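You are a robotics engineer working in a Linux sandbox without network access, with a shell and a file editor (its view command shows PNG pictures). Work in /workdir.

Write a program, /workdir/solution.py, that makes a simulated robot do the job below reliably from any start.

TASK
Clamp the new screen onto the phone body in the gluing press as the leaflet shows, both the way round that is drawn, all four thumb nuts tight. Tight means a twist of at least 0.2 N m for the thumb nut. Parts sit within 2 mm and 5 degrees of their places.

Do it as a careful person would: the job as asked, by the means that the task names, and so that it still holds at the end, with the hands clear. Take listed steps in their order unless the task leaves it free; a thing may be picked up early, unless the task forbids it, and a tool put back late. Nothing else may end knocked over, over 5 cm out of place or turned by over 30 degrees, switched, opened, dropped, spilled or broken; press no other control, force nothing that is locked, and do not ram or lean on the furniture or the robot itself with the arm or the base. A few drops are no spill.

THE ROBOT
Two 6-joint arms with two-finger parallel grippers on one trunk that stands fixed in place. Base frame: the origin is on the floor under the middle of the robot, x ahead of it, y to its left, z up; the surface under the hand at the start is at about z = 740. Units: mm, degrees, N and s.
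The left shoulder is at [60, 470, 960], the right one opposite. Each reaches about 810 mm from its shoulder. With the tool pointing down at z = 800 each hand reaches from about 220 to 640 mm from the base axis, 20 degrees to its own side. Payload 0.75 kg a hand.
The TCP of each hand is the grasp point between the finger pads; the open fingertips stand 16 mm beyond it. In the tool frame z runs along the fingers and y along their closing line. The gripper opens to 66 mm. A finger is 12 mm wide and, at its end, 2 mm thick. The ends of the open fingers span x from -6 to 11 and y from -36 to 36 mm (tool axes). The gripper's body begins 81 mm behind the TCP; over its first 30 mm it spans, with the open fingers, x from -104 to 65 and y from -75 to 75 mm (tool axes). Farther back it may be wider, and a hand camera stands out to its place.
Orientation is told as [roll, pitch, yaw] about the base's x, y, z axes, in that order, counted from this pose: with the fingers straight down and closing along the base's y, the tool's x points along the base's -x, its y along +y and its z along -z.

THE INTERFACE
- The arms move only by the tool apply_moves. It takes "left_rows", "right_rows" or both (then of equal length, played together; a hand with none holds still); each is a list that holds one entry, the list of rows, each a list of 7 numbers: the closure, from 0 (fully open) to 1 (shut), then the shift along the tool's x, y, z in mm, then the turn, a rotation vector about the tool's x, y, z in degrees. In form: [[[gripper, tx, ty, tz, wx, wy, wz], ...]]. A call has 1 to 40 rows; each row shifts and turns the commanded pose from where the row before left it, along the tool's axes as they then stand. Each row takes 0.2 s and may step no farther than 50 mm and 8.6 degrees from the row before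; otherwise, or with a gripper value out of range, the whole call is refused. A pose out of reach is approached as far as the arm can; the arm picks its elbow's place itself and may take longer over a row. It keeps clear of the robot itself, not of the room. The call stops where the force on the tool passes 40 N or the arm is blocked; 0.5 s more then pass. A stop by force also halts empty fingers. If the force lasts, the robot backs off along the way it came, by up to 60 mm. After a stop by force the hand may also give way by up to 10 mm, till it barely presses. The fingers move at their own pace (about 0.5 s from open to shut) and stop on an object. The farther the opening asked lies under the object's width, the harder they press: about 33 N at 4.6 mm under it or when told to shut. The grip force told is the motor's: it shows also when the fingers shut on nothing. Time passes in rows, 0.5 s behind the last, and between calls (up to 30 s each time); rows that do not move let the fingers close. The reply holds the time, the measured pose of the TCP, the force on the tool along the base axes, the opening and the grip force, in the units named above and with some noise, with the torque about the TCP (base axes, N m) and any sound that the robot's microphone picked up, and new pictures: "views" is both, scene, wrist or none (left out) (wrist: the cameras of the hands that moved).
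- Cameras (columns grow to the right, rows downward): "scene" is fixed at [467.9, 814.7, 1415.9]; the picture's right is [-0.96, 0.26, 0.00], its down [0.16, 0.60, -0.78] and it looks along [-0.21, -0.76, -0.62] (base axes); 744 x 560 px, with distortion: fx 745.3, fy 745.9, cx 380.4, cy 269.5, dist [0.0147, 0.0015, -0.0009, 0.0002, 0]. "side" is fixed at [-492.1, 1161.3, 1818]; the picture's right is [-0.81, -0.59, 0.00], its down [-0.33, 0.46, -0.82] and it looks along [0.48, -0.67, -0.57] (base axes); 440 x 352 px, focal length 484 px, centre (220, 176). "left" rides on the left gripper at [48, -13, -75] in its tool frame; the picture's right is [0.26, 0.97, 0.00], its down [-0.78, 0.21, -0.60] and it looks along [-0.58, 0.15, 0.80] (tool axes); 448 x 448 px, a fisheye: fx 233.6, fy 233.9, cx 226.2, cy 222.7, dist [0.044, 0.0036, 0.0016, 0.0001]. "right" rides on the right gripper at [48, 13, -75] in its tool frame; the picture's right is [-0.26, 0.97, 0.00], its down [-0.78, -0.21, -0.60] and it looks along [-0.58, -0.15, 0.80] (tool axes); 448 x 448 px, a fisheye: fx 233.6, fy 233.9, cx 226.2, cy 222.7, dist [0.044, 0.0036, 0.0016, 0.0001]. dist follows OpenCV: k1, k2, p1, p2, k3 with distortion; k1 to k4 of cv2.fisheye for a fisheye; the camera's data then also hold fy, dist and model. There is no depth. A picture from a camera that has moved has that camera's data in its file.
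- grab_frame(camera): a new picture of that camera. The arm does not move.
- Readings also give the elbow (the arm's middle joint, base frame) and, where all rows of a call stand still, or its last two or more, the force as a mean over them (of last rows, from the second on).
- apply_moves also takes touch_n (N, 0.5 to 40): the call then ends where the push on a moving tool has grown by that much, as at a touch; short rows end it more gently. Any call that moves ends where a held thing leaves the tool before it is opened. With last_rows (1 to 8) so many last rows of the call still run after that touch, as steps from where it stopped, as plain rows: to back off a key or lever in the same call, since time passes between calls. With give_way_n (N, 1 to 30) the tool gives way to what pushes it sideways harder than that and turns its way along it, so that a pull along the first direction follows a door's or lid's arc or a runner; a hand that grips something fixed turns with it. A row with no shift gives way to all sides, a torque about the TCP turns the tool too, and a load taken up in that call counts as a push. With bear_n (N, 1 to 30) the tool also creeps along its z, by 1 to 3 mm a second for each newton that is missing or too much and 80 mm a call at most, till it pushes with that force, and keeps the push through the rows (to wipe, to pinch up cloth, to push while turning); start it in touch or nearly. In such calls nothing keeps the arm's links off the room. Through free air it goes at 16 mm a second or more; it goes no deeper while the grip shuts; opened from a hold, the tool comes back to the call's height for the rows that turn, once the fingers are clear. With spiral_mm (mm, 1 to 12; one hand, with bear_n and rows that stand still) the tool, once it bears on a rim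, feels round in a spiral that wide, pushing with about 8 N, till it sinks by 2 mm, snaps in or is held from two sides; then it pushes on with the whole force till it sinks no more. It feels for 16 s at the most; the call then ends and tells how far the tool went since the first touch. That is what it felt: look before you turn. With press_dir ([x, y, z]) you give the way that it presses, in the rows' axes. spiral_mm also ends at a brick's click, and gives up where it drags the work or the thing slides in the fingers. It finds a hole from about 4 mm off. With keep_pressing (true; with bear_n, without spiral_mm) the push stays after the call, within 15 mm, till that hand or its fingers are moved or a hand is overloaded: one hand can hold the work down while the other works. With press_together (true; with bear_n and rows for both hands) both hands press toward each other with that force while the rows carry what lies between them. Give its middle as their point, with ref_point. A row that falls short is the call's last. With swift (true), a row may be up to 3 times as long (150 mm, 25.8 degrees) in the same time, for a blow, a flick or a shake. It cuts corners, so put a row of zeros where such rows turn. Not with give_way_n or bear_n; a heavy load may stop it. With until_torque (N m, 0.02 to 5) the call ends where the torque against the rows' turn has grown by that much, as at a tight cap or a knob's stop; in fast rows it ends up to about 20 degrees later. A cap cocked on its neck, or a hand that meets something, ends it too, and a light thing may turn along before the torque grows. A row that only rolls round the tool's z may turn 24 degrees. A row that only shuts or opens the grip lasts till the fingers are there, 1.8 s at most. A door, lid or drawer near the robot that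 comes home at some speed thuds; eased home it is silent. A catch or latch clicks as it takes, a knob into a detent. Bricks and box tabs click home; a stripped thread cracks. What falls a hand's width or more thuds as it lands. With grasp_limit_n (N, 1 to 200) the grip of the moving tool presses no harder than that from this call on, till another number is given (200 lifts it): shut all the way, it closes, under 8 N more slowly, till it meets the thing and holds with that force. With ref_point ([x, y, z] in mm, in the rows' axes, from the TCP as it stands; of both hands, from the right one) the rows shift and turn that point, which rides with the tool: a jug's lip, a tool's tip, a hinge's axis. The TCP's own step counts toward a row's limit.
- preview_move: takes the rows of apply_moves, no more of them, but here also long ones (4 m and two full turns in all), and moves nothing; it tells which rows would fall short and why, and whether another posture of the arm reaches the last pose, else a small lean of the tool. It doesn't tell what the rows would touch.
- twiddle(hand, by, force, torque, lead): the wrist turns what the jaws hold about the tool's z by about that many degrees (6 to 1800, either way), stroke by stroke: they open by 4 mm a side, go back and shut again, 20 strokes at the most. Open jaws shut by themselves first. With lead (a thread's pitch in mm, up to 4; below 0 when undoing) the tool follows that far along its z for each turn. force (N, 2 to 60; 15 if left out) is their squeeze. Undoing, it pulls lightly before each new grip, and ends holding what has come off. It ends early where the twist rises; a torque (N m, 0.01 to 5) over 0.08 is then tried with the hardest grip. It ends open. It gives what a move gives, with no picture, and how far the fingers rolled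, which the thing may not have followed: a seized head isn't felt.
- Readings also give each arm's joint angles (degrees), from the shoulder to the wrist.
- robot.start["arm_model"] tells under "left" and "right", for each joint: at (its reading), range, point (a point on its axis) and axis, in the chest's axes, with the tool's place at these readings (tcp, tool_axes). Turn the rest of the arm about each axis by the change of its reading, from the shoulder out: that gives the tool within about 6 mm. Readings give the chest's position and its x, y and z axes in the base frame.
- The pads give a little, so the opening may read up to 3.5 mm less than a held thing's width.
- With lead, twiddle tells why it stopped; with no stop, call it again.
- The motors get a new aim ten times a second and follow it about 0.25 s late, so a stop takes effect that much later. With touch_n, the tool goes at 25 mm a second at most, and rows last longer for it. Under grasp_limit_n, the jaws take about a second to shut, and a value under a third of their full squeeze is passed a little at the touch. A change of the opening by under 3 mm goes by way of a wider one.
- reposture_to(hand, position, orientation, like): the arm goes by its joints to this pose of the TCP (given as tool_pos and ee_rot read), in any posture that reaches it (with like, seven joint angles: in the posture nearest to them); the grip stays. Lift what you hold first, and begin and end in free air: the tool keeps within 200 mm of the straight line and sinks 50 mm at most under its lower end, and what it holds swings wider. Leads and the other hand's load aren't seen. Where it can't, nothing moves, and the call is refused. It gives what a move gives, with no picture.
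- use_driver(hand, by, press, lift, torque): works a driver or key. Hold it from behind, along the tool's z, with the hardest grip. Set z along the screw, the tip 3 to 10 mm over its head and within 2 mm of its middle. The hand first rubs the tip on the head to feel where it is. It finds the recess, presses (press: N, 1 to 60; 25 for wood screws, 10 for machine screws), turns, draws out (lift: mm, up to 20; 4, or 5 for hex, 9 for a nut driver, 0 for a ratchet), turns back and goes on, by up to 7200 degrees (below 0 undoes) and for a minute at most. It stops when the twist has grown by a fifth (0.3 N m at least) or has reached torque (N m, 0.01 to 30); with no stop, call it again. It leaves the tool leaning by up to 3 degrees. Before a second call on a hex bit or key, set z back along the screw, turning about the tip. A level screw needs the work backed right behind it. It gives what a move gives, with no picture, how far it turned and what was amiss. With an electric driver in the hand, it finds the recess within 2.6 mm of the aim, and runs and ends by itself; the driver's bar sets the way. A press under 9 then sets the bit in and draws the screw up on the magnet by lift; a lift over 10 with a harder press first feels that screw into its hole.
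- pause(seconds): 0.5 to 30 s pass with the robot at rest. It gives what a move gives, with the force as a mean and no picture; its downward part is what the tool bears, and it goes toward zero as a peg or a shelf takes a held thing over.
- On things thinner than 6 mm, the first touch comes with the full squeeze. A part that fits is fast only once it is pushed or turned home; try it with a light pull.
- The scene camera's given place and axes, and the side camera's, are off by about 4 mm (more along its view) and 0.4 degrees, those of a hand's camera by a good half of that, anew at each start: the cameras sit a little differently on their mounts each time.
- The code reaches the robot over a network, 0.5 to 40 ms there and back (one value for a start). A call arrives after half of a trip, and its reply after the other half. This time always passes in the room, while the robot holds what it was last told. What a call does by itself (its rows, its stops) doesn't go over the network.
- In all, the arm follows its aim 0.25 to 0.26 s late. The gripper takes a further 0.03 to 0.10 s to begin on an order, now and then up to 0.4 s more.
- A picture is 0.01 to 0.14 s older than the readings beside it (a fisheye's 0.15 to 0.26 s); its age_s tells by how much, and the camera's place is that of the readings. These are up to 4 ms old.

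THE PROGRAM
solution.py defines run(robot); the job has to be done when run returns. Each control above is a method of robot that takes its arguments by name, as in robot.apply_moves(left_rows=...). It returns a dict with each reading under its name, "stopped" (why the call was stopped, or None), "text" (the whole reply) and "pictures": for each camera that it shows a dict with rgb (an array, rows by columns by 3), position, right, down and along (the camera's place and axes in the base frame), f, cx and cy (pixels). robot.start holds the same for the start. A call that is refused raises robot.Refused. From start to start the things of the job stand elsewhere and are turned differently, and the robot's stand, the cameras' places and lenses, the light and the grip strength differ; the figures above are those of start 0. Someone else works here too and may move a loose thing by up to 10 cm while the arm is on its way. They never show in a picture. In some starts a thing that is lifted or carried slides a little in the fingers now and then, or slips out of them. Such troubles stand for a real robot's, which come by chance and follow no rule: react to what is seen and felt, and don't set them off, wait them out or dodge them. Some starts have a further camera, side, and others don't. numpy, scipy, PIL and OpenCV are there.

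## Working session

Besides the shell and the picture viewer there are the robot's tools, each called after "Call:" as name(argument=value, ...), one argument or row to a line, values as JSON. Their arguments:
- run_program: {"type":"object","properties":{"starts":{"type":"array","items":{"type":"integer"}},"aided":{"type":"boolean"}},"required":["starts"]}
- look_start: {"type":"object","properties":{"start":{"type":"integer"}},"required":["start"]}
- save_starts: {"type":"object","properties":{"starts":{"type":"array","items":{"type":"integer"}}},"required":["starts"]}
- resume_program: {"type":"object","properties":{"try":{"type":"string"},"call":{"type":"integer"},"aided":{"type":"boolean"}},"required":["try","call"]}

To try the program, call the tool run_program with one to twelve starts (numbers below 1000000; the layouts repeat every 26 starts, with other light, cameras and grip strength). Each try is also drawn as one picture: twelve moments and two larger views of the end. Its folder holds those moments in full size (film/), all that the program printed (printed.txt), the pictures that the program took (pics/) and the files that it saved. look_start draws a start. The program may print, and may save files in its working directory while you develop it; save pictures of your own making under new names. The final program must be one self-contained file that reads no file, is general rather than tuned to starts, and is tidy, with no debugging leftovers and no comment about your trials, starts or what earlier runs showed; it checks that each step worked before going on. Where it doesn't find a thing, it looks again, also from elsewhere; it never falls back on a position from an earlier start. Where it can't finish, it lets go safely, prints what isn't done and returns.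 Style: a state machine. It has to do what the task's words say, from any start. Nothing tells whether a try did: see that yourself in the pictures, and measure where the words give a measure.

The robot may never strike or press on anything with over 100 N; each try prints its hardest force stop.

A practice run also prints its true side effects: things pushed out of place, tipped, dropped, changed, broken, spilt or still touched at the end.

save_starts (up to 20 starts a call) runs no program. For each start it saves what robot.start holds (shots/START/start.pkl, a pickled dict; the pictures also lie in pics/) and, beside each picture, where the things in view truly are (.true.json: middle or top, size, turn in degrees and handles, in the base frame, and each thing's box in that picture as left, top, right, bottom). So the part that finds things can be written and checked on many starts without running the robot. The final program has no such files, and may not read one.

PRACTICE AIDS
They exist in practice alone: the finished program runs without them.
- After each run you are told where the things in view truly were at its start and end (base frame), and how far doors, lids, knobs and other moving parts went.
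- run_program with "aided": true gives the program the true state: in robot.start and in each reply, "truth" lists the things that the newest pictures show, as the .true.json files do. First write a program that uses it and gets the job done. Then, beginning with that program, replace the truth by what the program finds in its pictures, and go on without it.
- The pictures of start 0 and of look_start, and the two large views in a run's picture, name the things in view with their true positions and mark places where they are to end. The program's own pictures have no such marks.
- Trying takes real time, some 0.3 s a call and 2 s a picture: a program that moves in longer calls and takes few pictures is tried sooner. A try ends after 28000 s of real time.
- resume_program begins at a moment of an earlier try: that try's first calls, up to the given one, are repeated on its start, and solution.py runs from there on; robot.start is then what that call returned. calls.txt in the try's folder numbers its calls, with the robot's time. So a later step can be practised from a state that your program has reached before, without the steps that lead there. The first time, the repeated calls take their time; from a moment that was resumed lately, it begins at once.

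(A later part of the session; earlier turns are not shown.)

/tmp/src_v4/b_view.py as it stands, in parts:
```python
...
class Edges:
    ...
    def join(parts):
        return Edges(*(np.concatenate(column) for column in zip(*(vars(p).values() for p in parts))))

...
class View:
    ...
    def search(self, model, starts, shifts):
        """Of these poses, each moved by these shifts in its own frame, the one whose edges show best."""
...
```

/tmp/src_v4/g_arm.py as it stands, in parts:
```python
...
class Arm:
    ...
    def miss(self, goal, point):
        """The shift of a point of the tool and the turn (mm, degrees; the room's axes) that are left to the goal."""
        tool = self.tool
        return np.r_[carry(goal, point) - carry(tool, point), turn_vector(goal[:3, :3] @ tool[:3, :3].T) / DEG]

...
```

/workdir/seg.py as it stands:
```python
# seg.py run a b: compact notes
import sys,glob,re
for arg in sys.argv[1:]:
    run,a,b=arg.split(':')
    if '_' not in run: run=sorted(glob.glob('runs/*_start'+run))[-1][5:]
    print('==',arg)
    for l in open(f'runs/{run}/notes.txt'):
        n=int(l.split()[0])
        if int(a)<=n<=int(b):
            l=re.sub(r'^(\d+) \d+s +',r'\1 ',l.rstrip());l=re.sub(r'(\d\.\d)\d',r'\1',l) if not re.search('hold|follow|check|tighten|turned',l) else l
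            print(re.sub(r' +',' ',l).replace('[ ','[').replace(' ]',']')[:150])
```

View /workdir/v/s.png

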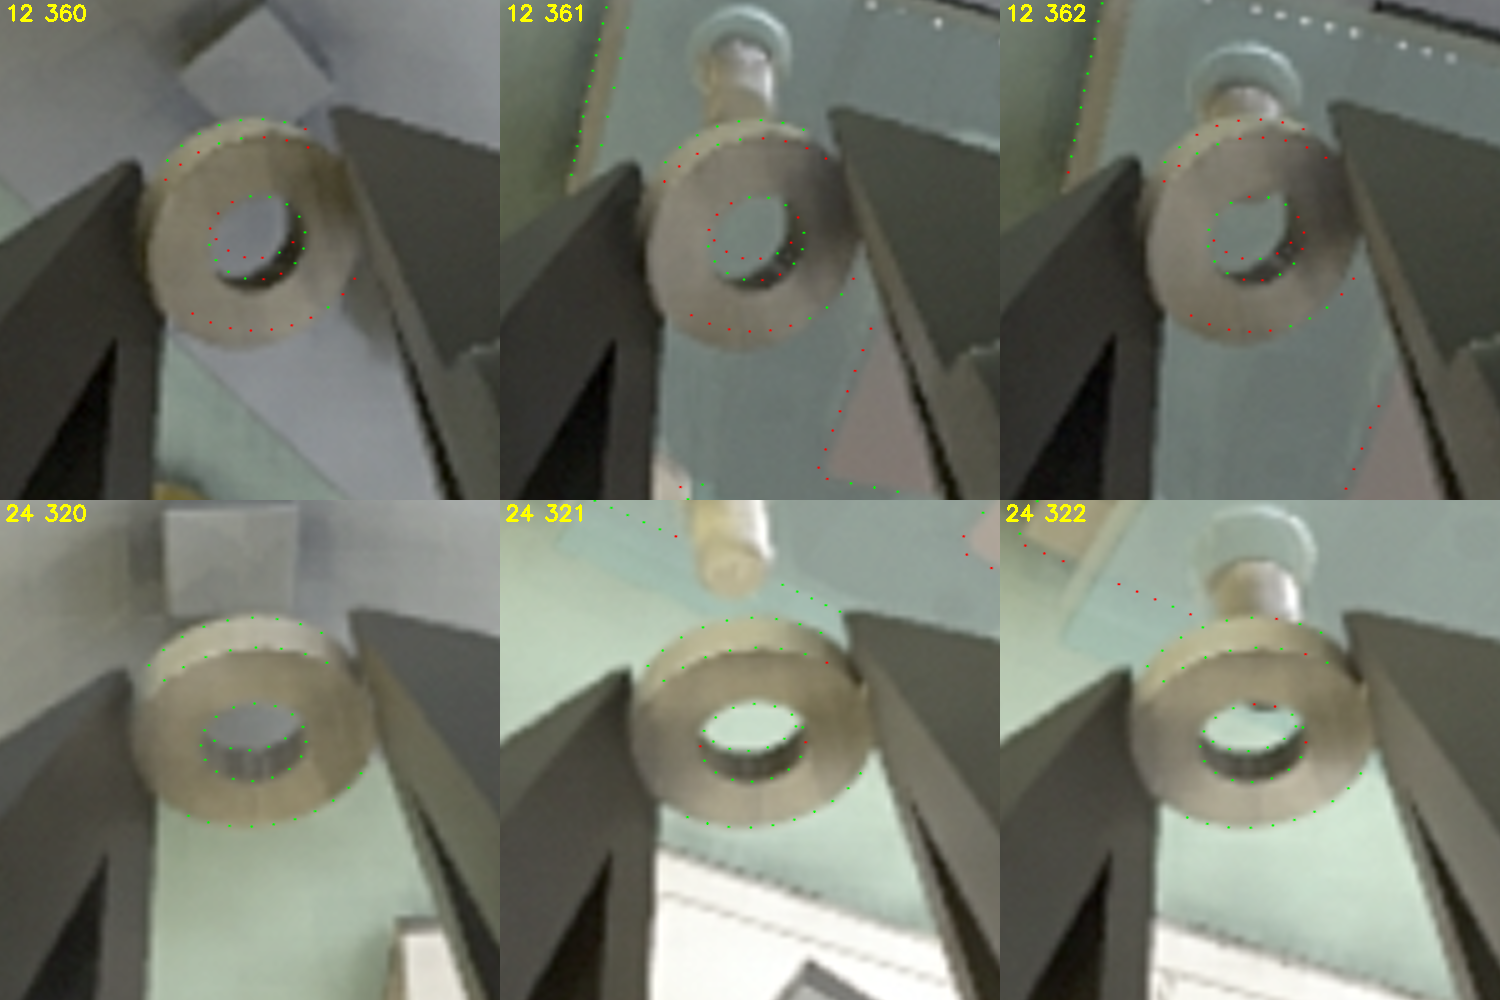

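```bash
cd /workdir; python - <<'E'
import glob,re
num=lambda s:[float(x) for x in re.findall(r'-?\d+\.?\d*',s)]
print('washer grips: opening, z of grip, first hold share/roll, overhang, later shares')
rows=[]
for f in sorted(glob.glob('runs/01[4-8]*/notes.txt')):
    Ls=open(f).read().split('\n')
    for i,l in enumerate(Ls):
        if 'gripped' in l and i+2<len(Ls) and 'hold washer' in Ls[i+1]:
            g=num(l.split('gripped')[1]);h=num(Ls[i+1].split('washer')[1]);o=num(Ls[i+2].split('overhang')[-1])
            later=[num(x.split('washer')[1])[0] for x in Ls[i+3:i+9] if 'hold washer' in x]
            rows.append((h[0],'%s@%s o%.1f z%.1f y%.1f s%.2f tilt%.0f ov%.1f %s'%(f.split('/')[1].replace('start',''),l.split()[0],g[0],g[3],g[2],h[0],(h[5]**2+h[6]**2)**.5,o[-1],later)))
rows.sort();print(len(rows));print('\n'.join(r[1] for r in rows[:16]));print('openings',sorted(float(r[1].split()[1][1:]) for r in rows))
# aims at insertion
from collections import Counter
C=Counter();low=[]
for f in sorted(glob.glob('runs/018*/notes.txt')):
    Ls=open(f).read().split('\n');state=None
    for i,l in enumerate(Ls[:-1]):
        if 'STATE' in l: state=l.split()[-1]
        if ' plan ' in l: kind=re.match(r'[a-z ]+',l.split('plan ')[1]).group().split()[-1]
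        if state=='insert' and ' aim ' in l and ' aim ' not in Ls[i+1]:
            v=num(l.split('aim')[1]);h=v[-1]
            if h>-2.5 or v[0]>0 and num(Ls[i-int(v[0])].split('aim')[1])[-1]>2: C[(int(v[0]),'ok' if (v[1]**2+v[2]**2)**.5<=1.05 else 'bad','low' if h<1.5 else '')]+=1
print(sorted(C.items()))
E
```

```text
washer grips: opening, z of grip, first hold share/roll, overhang, later shares
78
014_24@74 o18.8 z1.7 y-1.4 s0.00 tilt0 ov146.0 [0.26, 0.25]
014_16@255 o18.9 z0.5 y-0.2 s0.06 tilt0 ov404.0 [0.06, 0.11]
014_16@302 o18.9 z0.7 y1.7 s0.06 tilt0 ov462.0 []
014_16@350 o18.7 z0.5 y0.6 s0.09 tilt0 ov532.0 []
014_8@132 o19.0 z0.5 y-0.4 s0.12 tilt1 ov239.0 [0.19, 0.14]
014_16@280 o18.0 z-0.4 y-0.8 s0.13 tilt0 ov435.0 [0.1, 0.08]
014_3@275 o16.7 z0.7 y-2.5 s0.14 tilt1 ov589.0 []
014_13@66 o19.1 z0.3 y0.5 s0.18 tilt0 ov125.0 [0.21, 0.03]
014_24@248 o18.3 z1.8 y1.5 s0.23 tilt1 ov410.0 []
014_24@153 o18.9 z-0.5 y1.7 s0.24 tilt1 ov258.0 [0.12, 0.16]
014_8@88 o17.8 z1.7 y-0.1 s0.27 tilt1 ov150.0 [0.17, 0.17]
014_13@110 o19.0 z2.6 y-0.1 s0.29 tilt0 ov189.0 [0.74, 0.71]
014_21@246 o17.8 z1.1 y-0.8 s0.30 tilt1 ov399.0 []
014_8@62 o18.9 z2.8 y1.7 s0.31 tilt0 ov116.0 [0.38, 0.34]
016_21@501 o17.0 z6.4 y-1.1 s0.33 tilt7 ov764.0 [0.43, 0.46]
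018_2@251 o18.0 z1.9 y2.3 s0.43 tilt8 ov3.2 [0.29, 0.33]
openings [16.7, 17.0, 17.5, 17.7, 17.8, 17.8, 17.8, 17.8, 17.8, 17.8, 17.9, 17.9, 17.9, 17.9, 17.9, 17.9, 18.0, 18.0, 18.0, 18.0, 18.0, 18.0, 18.0, 18.1, 18.1, 18.1, 18.1, 18.1, 18.1, 18.1, 18.1, 18.2, 18.2, 18.2, 18.2, 18.2, 18.2, 18.3, 18.3, 18.3, 18.3, 18.3, 18.3, 18.3, 18.4, 18.4, 18.4, 18.5, 18.5, 18.5, 18.6, 18.6, 18.6, 18.6, 18.6, 18.7, 18.7, 18.7, 18.8, 18.8, 18.9, 18.9, 18.9, 18.9, 18.9, 18.9, 19.0, 19.0, 19.0, 19.0, 19.0, 19.1, 19.1, 19.1, 19.2, 19.3, 19.3, 19.3]
[((0, 'ok', ''), 4), ((0, 'ok', 'low'), 11), ((1, 'ok', ''), 35), ((1, 'ok', 'low'), 6), ((2, 'ok', ''), 41), ((2, 'ok', 'low'), 7), ((3, 'ok', ''), 25), ((3, 'ok', 'low'), 1), ((4, 'bad', ''), 12), ((4, 'bad', 'low'), 5), ((4, 'ok', ''), 20), ((4, 'ok', 'low'), 4), ((5, 'ok', ''), 1), ((5, 'ok', 'low'), 1), ((6, 'bad', ''), 1), ((6, 'ok', ''), 2), ((6, 'ok', 'low'), 2)]
```

```bash
cd /workdir; python - <<'E'
import glob,re
num=lambda s:[float(x) for x in re.findall(r'-?\d+\.?\d*',s)]
rows=[]
for f in sorted(glob.glob('runs/01[6-8]*/notes.txt')):
    Ls=open(f).read().split('\n')
    for i,l in enumerate(Ls):
        if 'gripped' in l and i+2<len(Ls) and 'hold washer' in Ls[i+1] and 'overhang' in Ls[i+2]:
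            g=num(l.split('gripped')[1]);h=num(Ls[i+1].split('washer')[1]);o=num(Ls[i+2].split('overhang')[-1])
            later=[num(x.split('washer')[1])[0] for x in Ls[i+3:i+9] if 'hold washer' in x]
            rows.append((h[0],'%s@%s o%.1f z%.1f y%.1f s%.2f tilt%.0f ov%.1f %s'%(f.split('/')[1].replace('start',''),l.split()[0],g[0],g[3],g[2],h[0],(h[5]**2+h[6]**2)**.5,o[-1],later)))
rows.sort();print(len(rows));print('\n'.join(r[1] for r in rows[:14]));print([r[1].split()[5] for r in rows[14:]]);print([r[1].split()[6] for r in rows[14:]])
# long aims
n=0
for f in sorted(glob.glob('runs/018*/notes.txt')):
    Ls=open(f).read().split('\n');state=None
    for i,l in enumerate(Ls[:-1]):
        if 'STATE' in l: state=l.split()[-1]
        if state=='insert' and ' aim 4' in l and ' aim ' not in Ls[i+1] and n<12:
            v=num(l.split('aim')[1])
            if (v[1]**2+v[2]**2)**.5>1.05:
                n+=1;print(f[9:-10],l.split()[0],' '.join('(%.1f %.1f|%.1f h%.1f)'%tuple(num(x.split('aim')[1])[k] for k in (1,2,6,7)) for x in Ls[i-4:i+1]))
E
```

```text
39
018_2@251 o18.0 z1.9 y2.3 s0.43 tilt8 ov3.2 [0.29, 0.33]
018_12@359 o17.5 z-0.6 y-0.2 s0.46 tilt1 ov1.0 [0.49, 0.37]
018_12@387 o19.0 z1.8 y-0.4 s0.71 tilt2 ov4.0 [0.81, 0.9]
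018_0@453 o18.5 z0.2 y0.8 s0.73 tilt0 ov0.3 [0.76, 0.76]
018_2@271 o18.0 z0.0 y0.1 s0.73 tilt3 ov3.3 [0.84, 0.86]
018_7@348 o17.9 z1.1 y0.8 s0.73 tilt0 ov0.9 [0.8, 0.82]
018_12@339 o19.3 z0.5 y0.2 s0.74 tilt1 ov2.1 [0.85, 0.81]
018_0@543 o18.9 z0.1 y2.1 s0.75 tilt0 ov0.2 [0.83, 0.88]
018_0@480 o18.4 z0.6 y-0.1 s0.78 tilt2 ov2.5 [0.86, 0.86]
018_2@333 o17.8 z1.7 y0.1 s0.79 tilt5 ov7.5 []
018_3@336 o18.2 z-0.0 y1.5 s0.79 tilt2 ov2.5 []
018_24@292 o17.8 z-0.4 y0.1 s0.80 tilt2 ov4.7 [0.78, 0.82]
018_3@379 o18.8 z0.1 y0.1 s0.80 tilt2 ov2.6 [0.79, 0.81]
018_5@317 o19.0 z-1.3 y1.6 s0.81 tilt2 ov0.4 [0.9, 0.85]
['tilt2', 'tilt1', 'tilt2', 'tilt1', 'tilt8', 'tilt1', 'tilt1', 'tilt1', 'tilt1', 'tilt1', 'tilt4', 'tilt1', 'tilt1', 'tilt1', 'tilt1', 'tilt0', 'tilt0', 'tilt4', 'tilt4', 'tilt13', 'tilt5', 'tilt3', 'tilt2', 'tilt3', 'tilt1']
['ov2.5', 'ov4.5', 'ov5.4', 'ov5.7', 'ov6.5', 'ov6.6', 'ov2.6', 'ov1.7', 'ov1.2', 'ov1.1', 'ov4.7', 'ov0.8', 'ov1.2', 'ov0.8', 'ov0.2', 'ov0.7', 'ov1.9', 'ov3.0', 'ov4.8', 'ov9.5', 'ov9.7', 'ov3.9', 'ov4.1', 'ov3.0', 'ov3.9']
start0 290 (3.3 -2.5|-0.1 h8.5) (1.7 -0.2|-0.2 h7.2) (0.9 1.1|0.2 h7.0) (0.8 1.3|0.3 h6.8) (0.7 1.3|0.3 h6.4)
start0 575 (2.0 3.7|-0.2 h7.1) (1.0 1.5|-0.2 h4.8) (1.0 -0.8|-0.2 h3.6) (1.0 -0.8|-0.2 h3.6) (1.0 -0.9|-0.2 h3.5)
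start0 658 (1.1 -2.1|-0.3 h8.7) (0.9 -0.9|-0.3 h7.9) (0.9 -0.9|-0.3 h7.1) (0.9 -0.8|-0.3 h6.9) (0.8 0.8|-0.3 h5.2)
start12 51 (1.5 2.2|0.1 h7.4) (-0.6 2.2|0.1 h4.8) (-0.4 1.4|0.0 h2.2) (-1.8 0.2|0.1 h0.1) (-1.7 0.3|0.1 h0.2)
start2 115 (0.8 -2.0|-0.1 h9.4) (2.2 -0.3|0.0 h6.1) (2.2 -0.2|0.0 h5.8) (1.2 0.3|0.0 h6.0) (-0.9 2.3|-0.1 h5.8)
start2 143 (2.5 -1.6|-0.1 h6.8) (0.7 -1.5|-0.1 h3.4) (0.3 -1.1|-0.0 h3.3) (0.5 0.9|0.2 h2.1) (0.5 1.0|0.2 h2.0)
start2 172 (2.7 -0.8|-0.1 h7.4) (1.6 -0.0|-0.0 h5.8) (0.7 -1.1|-0.0 h4.7) (0.4 -1.3|0.2 h4.4) (0.2 -1.2|0.3 h3.9)
start2 215 (4.1 -2.9|0.1 h1.2) (-0.4 -1.6|-0.1 h1.1) (-1.0 -1.6|-0.0 h0.9) (-1.0 -1.6|-0.0 h1.0) (-0.9 -1.1|-0.0 h1.1)
start24 51 (3.7 -2.8|-0.1 h9.6) (0.5 -1.1|-0.3 h8.5) (0.6 -0.9|-0.3 h8.4) (-1.1 1.2|-0.5 h8.6) (-0.2 1.3|-0.2 h8.6)
start24 326 (2.0 2.9|0.2 h5.0) (1.0 0.5|0.1 h2.9) (-0.6 1.4|0.1 h1.0) (-1.1 0.8|0.1 h1.6) (-2.1 -0.6|0.1 h-0.6)
start3 191 (3.0 -1.2|-0.1 h6.8) (1.8 -1.3|-0.1 h2.7) (0.0 -1.5|-0.1 h3.0) (1.0 0.1|-0.0 h-1.2) (-0.7 1.8|0.1 h2.5)
start3 220 (3.2 -5.6|-0.2 h0.9) (-0.8 -1.1|0.1 h0.4) (-0.9 -0.9|-0.0 h0.4) (-0.8 -0.8|-0.0 h0.2) (-0.7 -0.8|-0.0 h0.1)
```

```bash
cd /workdir; python - <<'E'
import glob,re
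num=lambda s:[float(x) for x in re.findall(r'-?\d+\.?\d*',s)]
for f in sorted(glob.glob('runs/01[4-8]*/notes.txt')):
    Ls=open(f).read().split('\n');seen=False;out=[]
    for i,l in enumerate(Ls):
        if 'plan screen' in l: seen=True
        if 'plan pressure' in l: break
        if seen and ' plan ' in l: lean=re.search(r'lean (\d+)',l).group(1)
        if seen and 'overhang' in l: ov=num(l.split('overhang')[1])[0]
        if seen and 'seated' in l:
            m=num(l.split('seated')[1]);c=[x for x in Ls[i:i+5] if '  check' in x]
            if c:
                v=num(re.split('screen|pad',c[0])[1]);out.append('%s L%s ov%.1f miss(%.1f %.1f %.1f|%.1f) chk%.2f(%.1f %.1f %.1f|%.1f)'%('S' if 'screen' in c[0] else 'P',lean,ov,m[0],m[1],m[2],m[5],v[0],v[2],v[3],v[4],v[7]))
    if out: print(f[5:-10].replace('start',''),'  '.join(out[-2:]))
E
```

```text
Traceback (most recent call last):
  File "<stdin>", line 13, in <module>
NameError: name 'ov' is not defined. Did you mean: 'v'?
```

```bash
cd /workdir; cat > t80.py <<'E'
import glob,re,sys
num=lambda s:[float(x) for x in re.findall(r'-?\d+\.?\d*',s)]
for f in sorted(glob.glob('runs/%s*/notes.txt'%sys.argv[1])):
    Ls=open(f).read().split('\n');seen=False;out=[];ov=0
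    for i,l in enumerate(Ls):
        if 'plan screen' in l: seen=True
        if 'plan pressure' in l: break
        if seen and ' plan ' in l: lean=re.search(r'lean (\d+)',l).group(1)
        if seen and 'overhang' in l: ov=num(l.split('overhang')[1])[0]
        if seen and 'seated' in l:
            m=num(l.split('seated')[1]);c=[x for x in Ls[i:i+5] if '  check' in x]
            if c:
                v=num(re.split('screen|pad',c[0])[1]);out.append('%s@%s L%s ov%.1f miss(%.1f %.1f %.1f|%.1f) chk%.2f(%.1f %.1f %.1f|%.1f)'%('S' if 'screen' in c[0] else 'P',l.split()[0],lean,ov,m[0],m[1],m[2],m[5],v[0],v[2],v[3],v[4],v[7]))
    if out: print(f[5:-10].replace('start',''),'  '.join(out[-2:]))
E
python t80.py '01[4-8]'; python seg.py 4:228:244 20:210:223
```

```text
014_16 S@202 L7 ov0.0 miss(-0.0 0.2 -3.9|0.8) chk0.94(0.6 -0.3 0.5|0.2)  P@223 L7 ov0.0 miss(-0.3 -0.6 -0.9|-0.2) chk0.83(0.4 1.2 -0.6|0.1)
014_21 S@184 L0 ov0.0 miss(-0.7 0.6 -4.2|-0.3) chk0.98(0.1 -0.3 1.2|-0.2)  P@213 L0 ov0.0 miss(0.9 -0.6 -0.5|-0.1) chk0.80(0.0 0.1 -0.3|0.4)
014_3 S@195 L7 ov0.0 miss(0.0 -0.8 -2.5|-0.1) chk1.00(-0.4 -0.5 0.8|0.1)  P@221 L7 ov0.0 miss(-0.1 0.4 0.8|0.1) chk0.77(0.3 0.1 -0.6|-0.3)
016_21 S@206 L0 ov0.0 miss(-0.5 0.9 -3.8|0.2) chk1.00(-0.0 -0.0 1.1|-0.4)  P@224 L7 ov0.0 miss(0.6 -0.2 -0.0|-0.0) chk0.67(1.3 -0.3 -0.3|0.0)
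016_24 S@178 L0 ov0.0 miss(-1.2 0.1 -4.7|-0.3) chk1.00(0.2 -0.5 0.8|-0.0)  P@200 L7 ov0.0 miss(-0.6 0.1 -1.1|-0.2) chk0.71(-0.5 0.3 -0.1|0.5)
016_3 S@198 L7 ov0.0 miss(-0.2 0.6 -1.4|-0.3) chk0.99(-0.1 -0.1 1.0|0.6)  P@219 L7 ov0.0 miss(0.7 -0.5 0.1|-0.1) chk0.72(0.3 0.2 -0.4|-0.2)
018_0 S@366 L0 ov3.4 miss(-0.4 1.5 -6.2|0.1) chk1.00(-0.5 -0.3 0.9|-0.1)  P@390 L0 ov0.6 miss(-0.1 0.8 -0.6|0.2) chk0.81(1.5 0.4 -0.5|-0.4)
018_12 S@226 L21 ov1.9 miss(-0.6 -0.2 -2.5|-0.2) chk0.95(0.0 -0.3 0.8|0.0)  P@302 L21 ov1.2 miss(-0.8 0.1 -1.3|-0.4) chk0.74(0.2 0.8 -0.5|0.5)
018_16 S@213 L7 ov1.6 miss(0.1 -1.0 -1.6|0.0) chk0.83(-0.3 -0.1 0.5|0.0)  P@232 L7 ov0.1 miss(-0.8 0.0 -1.4|0.0) chk0.71(0.5 0.4 0.4|-0.2)
018_2 S@197 L0 ov2.9 miss(-0.5 0.8 -4.0|0.1) chk0.99(0.3 -0.1 0.6|-0.3)  P@219 L7 ov0.7 miss(-0.6 -0.4 -0.8|0.2) chk0.73(-0.3 1.3 -0.4|0.1)
018_20 S@199 L33 ov1.6 miss(-0.8 0.7 -2.4|-0.4) chk0.99(0.8 0.5 0.8|0.1)  P@218 L27 ov0.2 miss(-0.0 0.7 -0.5|0.1) chk0.72(2.0 1.1 0.6|-0.2)
018_24 S@202 L0 ov2.1 miss(0.1 -0.3 -2.7|-0.1) chk0.99(-0.0 0.3 0.8|-0.1)  P@223 L7 ov1.1 miss(-0.8 0.4 -1.8|-0.3) chk0.71(-0.8 -1.0 0.1|0.2)
018_3 S@223 L7 ov1.4 miss(0.6 -0.8 -1.1|0.2) chk0.99(-0.6 -0.8 0.8|-0.3)  P@255 L7 ov2.4 miss(0.3 -0.2 -0.5|-0.5) chk0.74(0.5 -0.5 -0.4|0.0)
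018_4 S@216 L14 ov2.0 miss(-0.5 0.6 -5.9|-0.0) chk0.99(-1.9 -1.0 1.5|0.2)  P@239 L14 ov0.4 miss(-0.3 -0.3 0.2|-0.1) chk0.89(2.6 1.2 0.3|0.3)
018_5 S@191 L14 ov2.6 miss(-0.4 -0.6 -3.1|-0.0) chk0.99(-0.8 0.5 1.1|0.2)  P@210 L14 ov1.2 miss(-0.7 0.8 -2.9|0.1) chk0.71(1.3 1.3 0.5|0.0)
018_7 S@247 L0 ov3.3 miss(-0.4 0.3 -4.4|-0.1) chk0.90(0.6 0.3 0.9|0.1)  P@268 L7 ov1.1 miss(-0.8 0.1 -2.3|0.0) chk0.71(0.3 0.5 -0.1|0.1)
018_9 S@182 L0 ov2.7 miss(0.5 0.5 -3.7|-0.0) chk0.88(0.8 -0.5 0.5|0.0)
== 4:228:244
228 gripped 56.7 [-1.3 -0.3 -0.6 0.5 0.0 -0.1]
229 hold silicone pad 0.91 126 [-0.03 0.3 0.88 0.26 0.2 0.01]
229 overhang 0.3
229 STATE insert
230 hold silicone pad 0.85 116 [0.03 -0.04 0.11 0.22 -0.02 -0.08]
230 follow press 0.43 44 [0.45 -1.56 -1.43 -0.25 -0.44 -0.12]
230 STATE seek_press
231 hold silicone pad 0.95 132 [-0.08 -0. -0.27 0.21 -0. 0.06]
231 follow press 0.20 4 [-0.03 -3.85 -0.2 -0.06 0.04 -1.8]
232 hold silicone pad 0.96 133 [0.01 -0. 0. 0.02 0.01 0.04]
232 follow press 0.97 67 [-1.44 -1.39 -1.16 -0.18 0.31 -0.18]
232 STATE insert
233 hold silicone pad 0.94 129 [0.05 -0.08 0.03 0.32 -0.12 -0.09]
233 follow press 1.00 47 [0.71 -1.17 0.07 -0.02 -0.04 -0.59]
234 hold silicone pad 0.77 106 [-0.05 -0.02 0.04 0.28 -0.08 -0.01]
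234 follow press 0.77 75 [0.19 -0.25 -0.38 0.02 -0.04 0.06]
234 aim 0 [0.0 -0.2 0. -0.2 0.3 0.0] height 12.3
234 lower: left 16.3 pushed 0.0 [-2.6 1.6]
235 lower: left 9.2 pushed 0.0 [-0.3 -0.0]
236 lower: left 4.4 pushed 0.0 [0.0 -0.7]
237 lower: left 3.3 pushed 2.6 [-0.2 -0.2]
238 lower: left 3.0 pushed 5.7 [-0.3 -0.2]
239 lower: left 2.9 pushed 9.6 [-0.3 -0.3]
239 aim 0 [-0.5 -0.1 0. -0.0 -0.0 -0.1] height -1.1
239 seated [-0.3 -0.3 0.2 -0.1 -0.1 -0.1]
242 STATE check
242 follow press 1.00 154 [-1.69 0.32 0.35 -0.11 0.01 0.19]
242 check silicone pad 0.89 125 [2.64 1.23 0.31 -0.53 -0.93 0.31]
243 follow press 1.00 159 [-0.36 0.21 -0.21 0.02 0.01 0.01]
243 follow press 1.00 159 [-0.11 0.03 -0.06 -0.02 -0.02 -0.]
243 check silicone pad 0.86 125 [2.75 1.3 0.14 -0.34 -0.92 0.3]
244 follow press 1.00 203 [-0.67 -0.72 -0.16 -0.15 0. -0.01]
244 follow press 1.00 203 [-0.03 -0.05 -0.02 0.01 -0. -0.]
244 check silicone pad 0.88 130 [3.42 1.31 -0.24 -0.26 -0.94 0.1]
244 STATE seek
== 20:210:223
210 hold silicone pad 0.78 104 [0.26 -0.04 0.95 0.42 0.06 -0.13]
210 overhang 0.1
210 STATE insert
211 hold silicone pad 0.87 117 [-0.05 0.17 0.06 0.16 -0.04 0.06]
211 follow press 0.99 193 [0.65 -0.1 -0. 0.24 -0.02 0.12]
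212 hold silicone pad 0.80 107 [-0.3 0.16 -0.04 0.01 -0.48 0.01]
212 follow press 0.91 196 [-0.31 0.56 0.13 0.12 0.07 0.02]
212 aim 0 [1.7 -2.0 0. -0.0 -0.7 0.3] height 7.6
213 aim 1 [0.9 -1.4 0. 0.0 -0.4 0.2] height 5.7
214 aim 2 [-1.0 1.3 0. 0.3 0.3 -0.2] height 6.0
215 aim 3 [0.0 0.4 0. 0.2 0.3 -0.0] height 4.4
215 lower: left 8.9 pushed 0.0 [-0.9 1.4]
216 lower: left 4.7 pushed 0.0 [0.4 0.4]
217 lower: left 4.3 pushed 3.6 [0.1 0.6]
218 lower: left 4.2 pushed 7.3 [-0.0 0.7]
218 aim 0 [0.0 0.6 0. 0.2 0.3 0.0] height 0.2
218 seated [-0.0 0.7 -0.4 0.2 0.3 0.0]
221 STATE check
221 follow press 0.97 245 [0.05 0.13 1.15 0.12 -0.1 0.11]
221 check silicone pad 0.72 108 [1.98 1.06 0.63 -0.39 -0.71 -0.17]
222 follow press 0.76 187 [-1.21 0.3 -1.94 -0.14 0.48 0.1]
222 follow press 0.84 208 [-0.16 -0.01 -0.73 -0.04 0.05 0.08]
222 check silicone pad 0.69 95 [1.45 0.59 -0.34 -0.15 -0.67 0.02]
223 follow press 0.98 265 [1.32 0.03 1.2 -0.16 -0.42 -0.15]
223 follow press 0.96 260 [0.05 0.02 0.3 0.05 -0.09 -0.02]
223 check silicone pad 0.58 89 [1.18 1.29 1.99 0.12 -0.78 -0.05]
223 STATE seek
```

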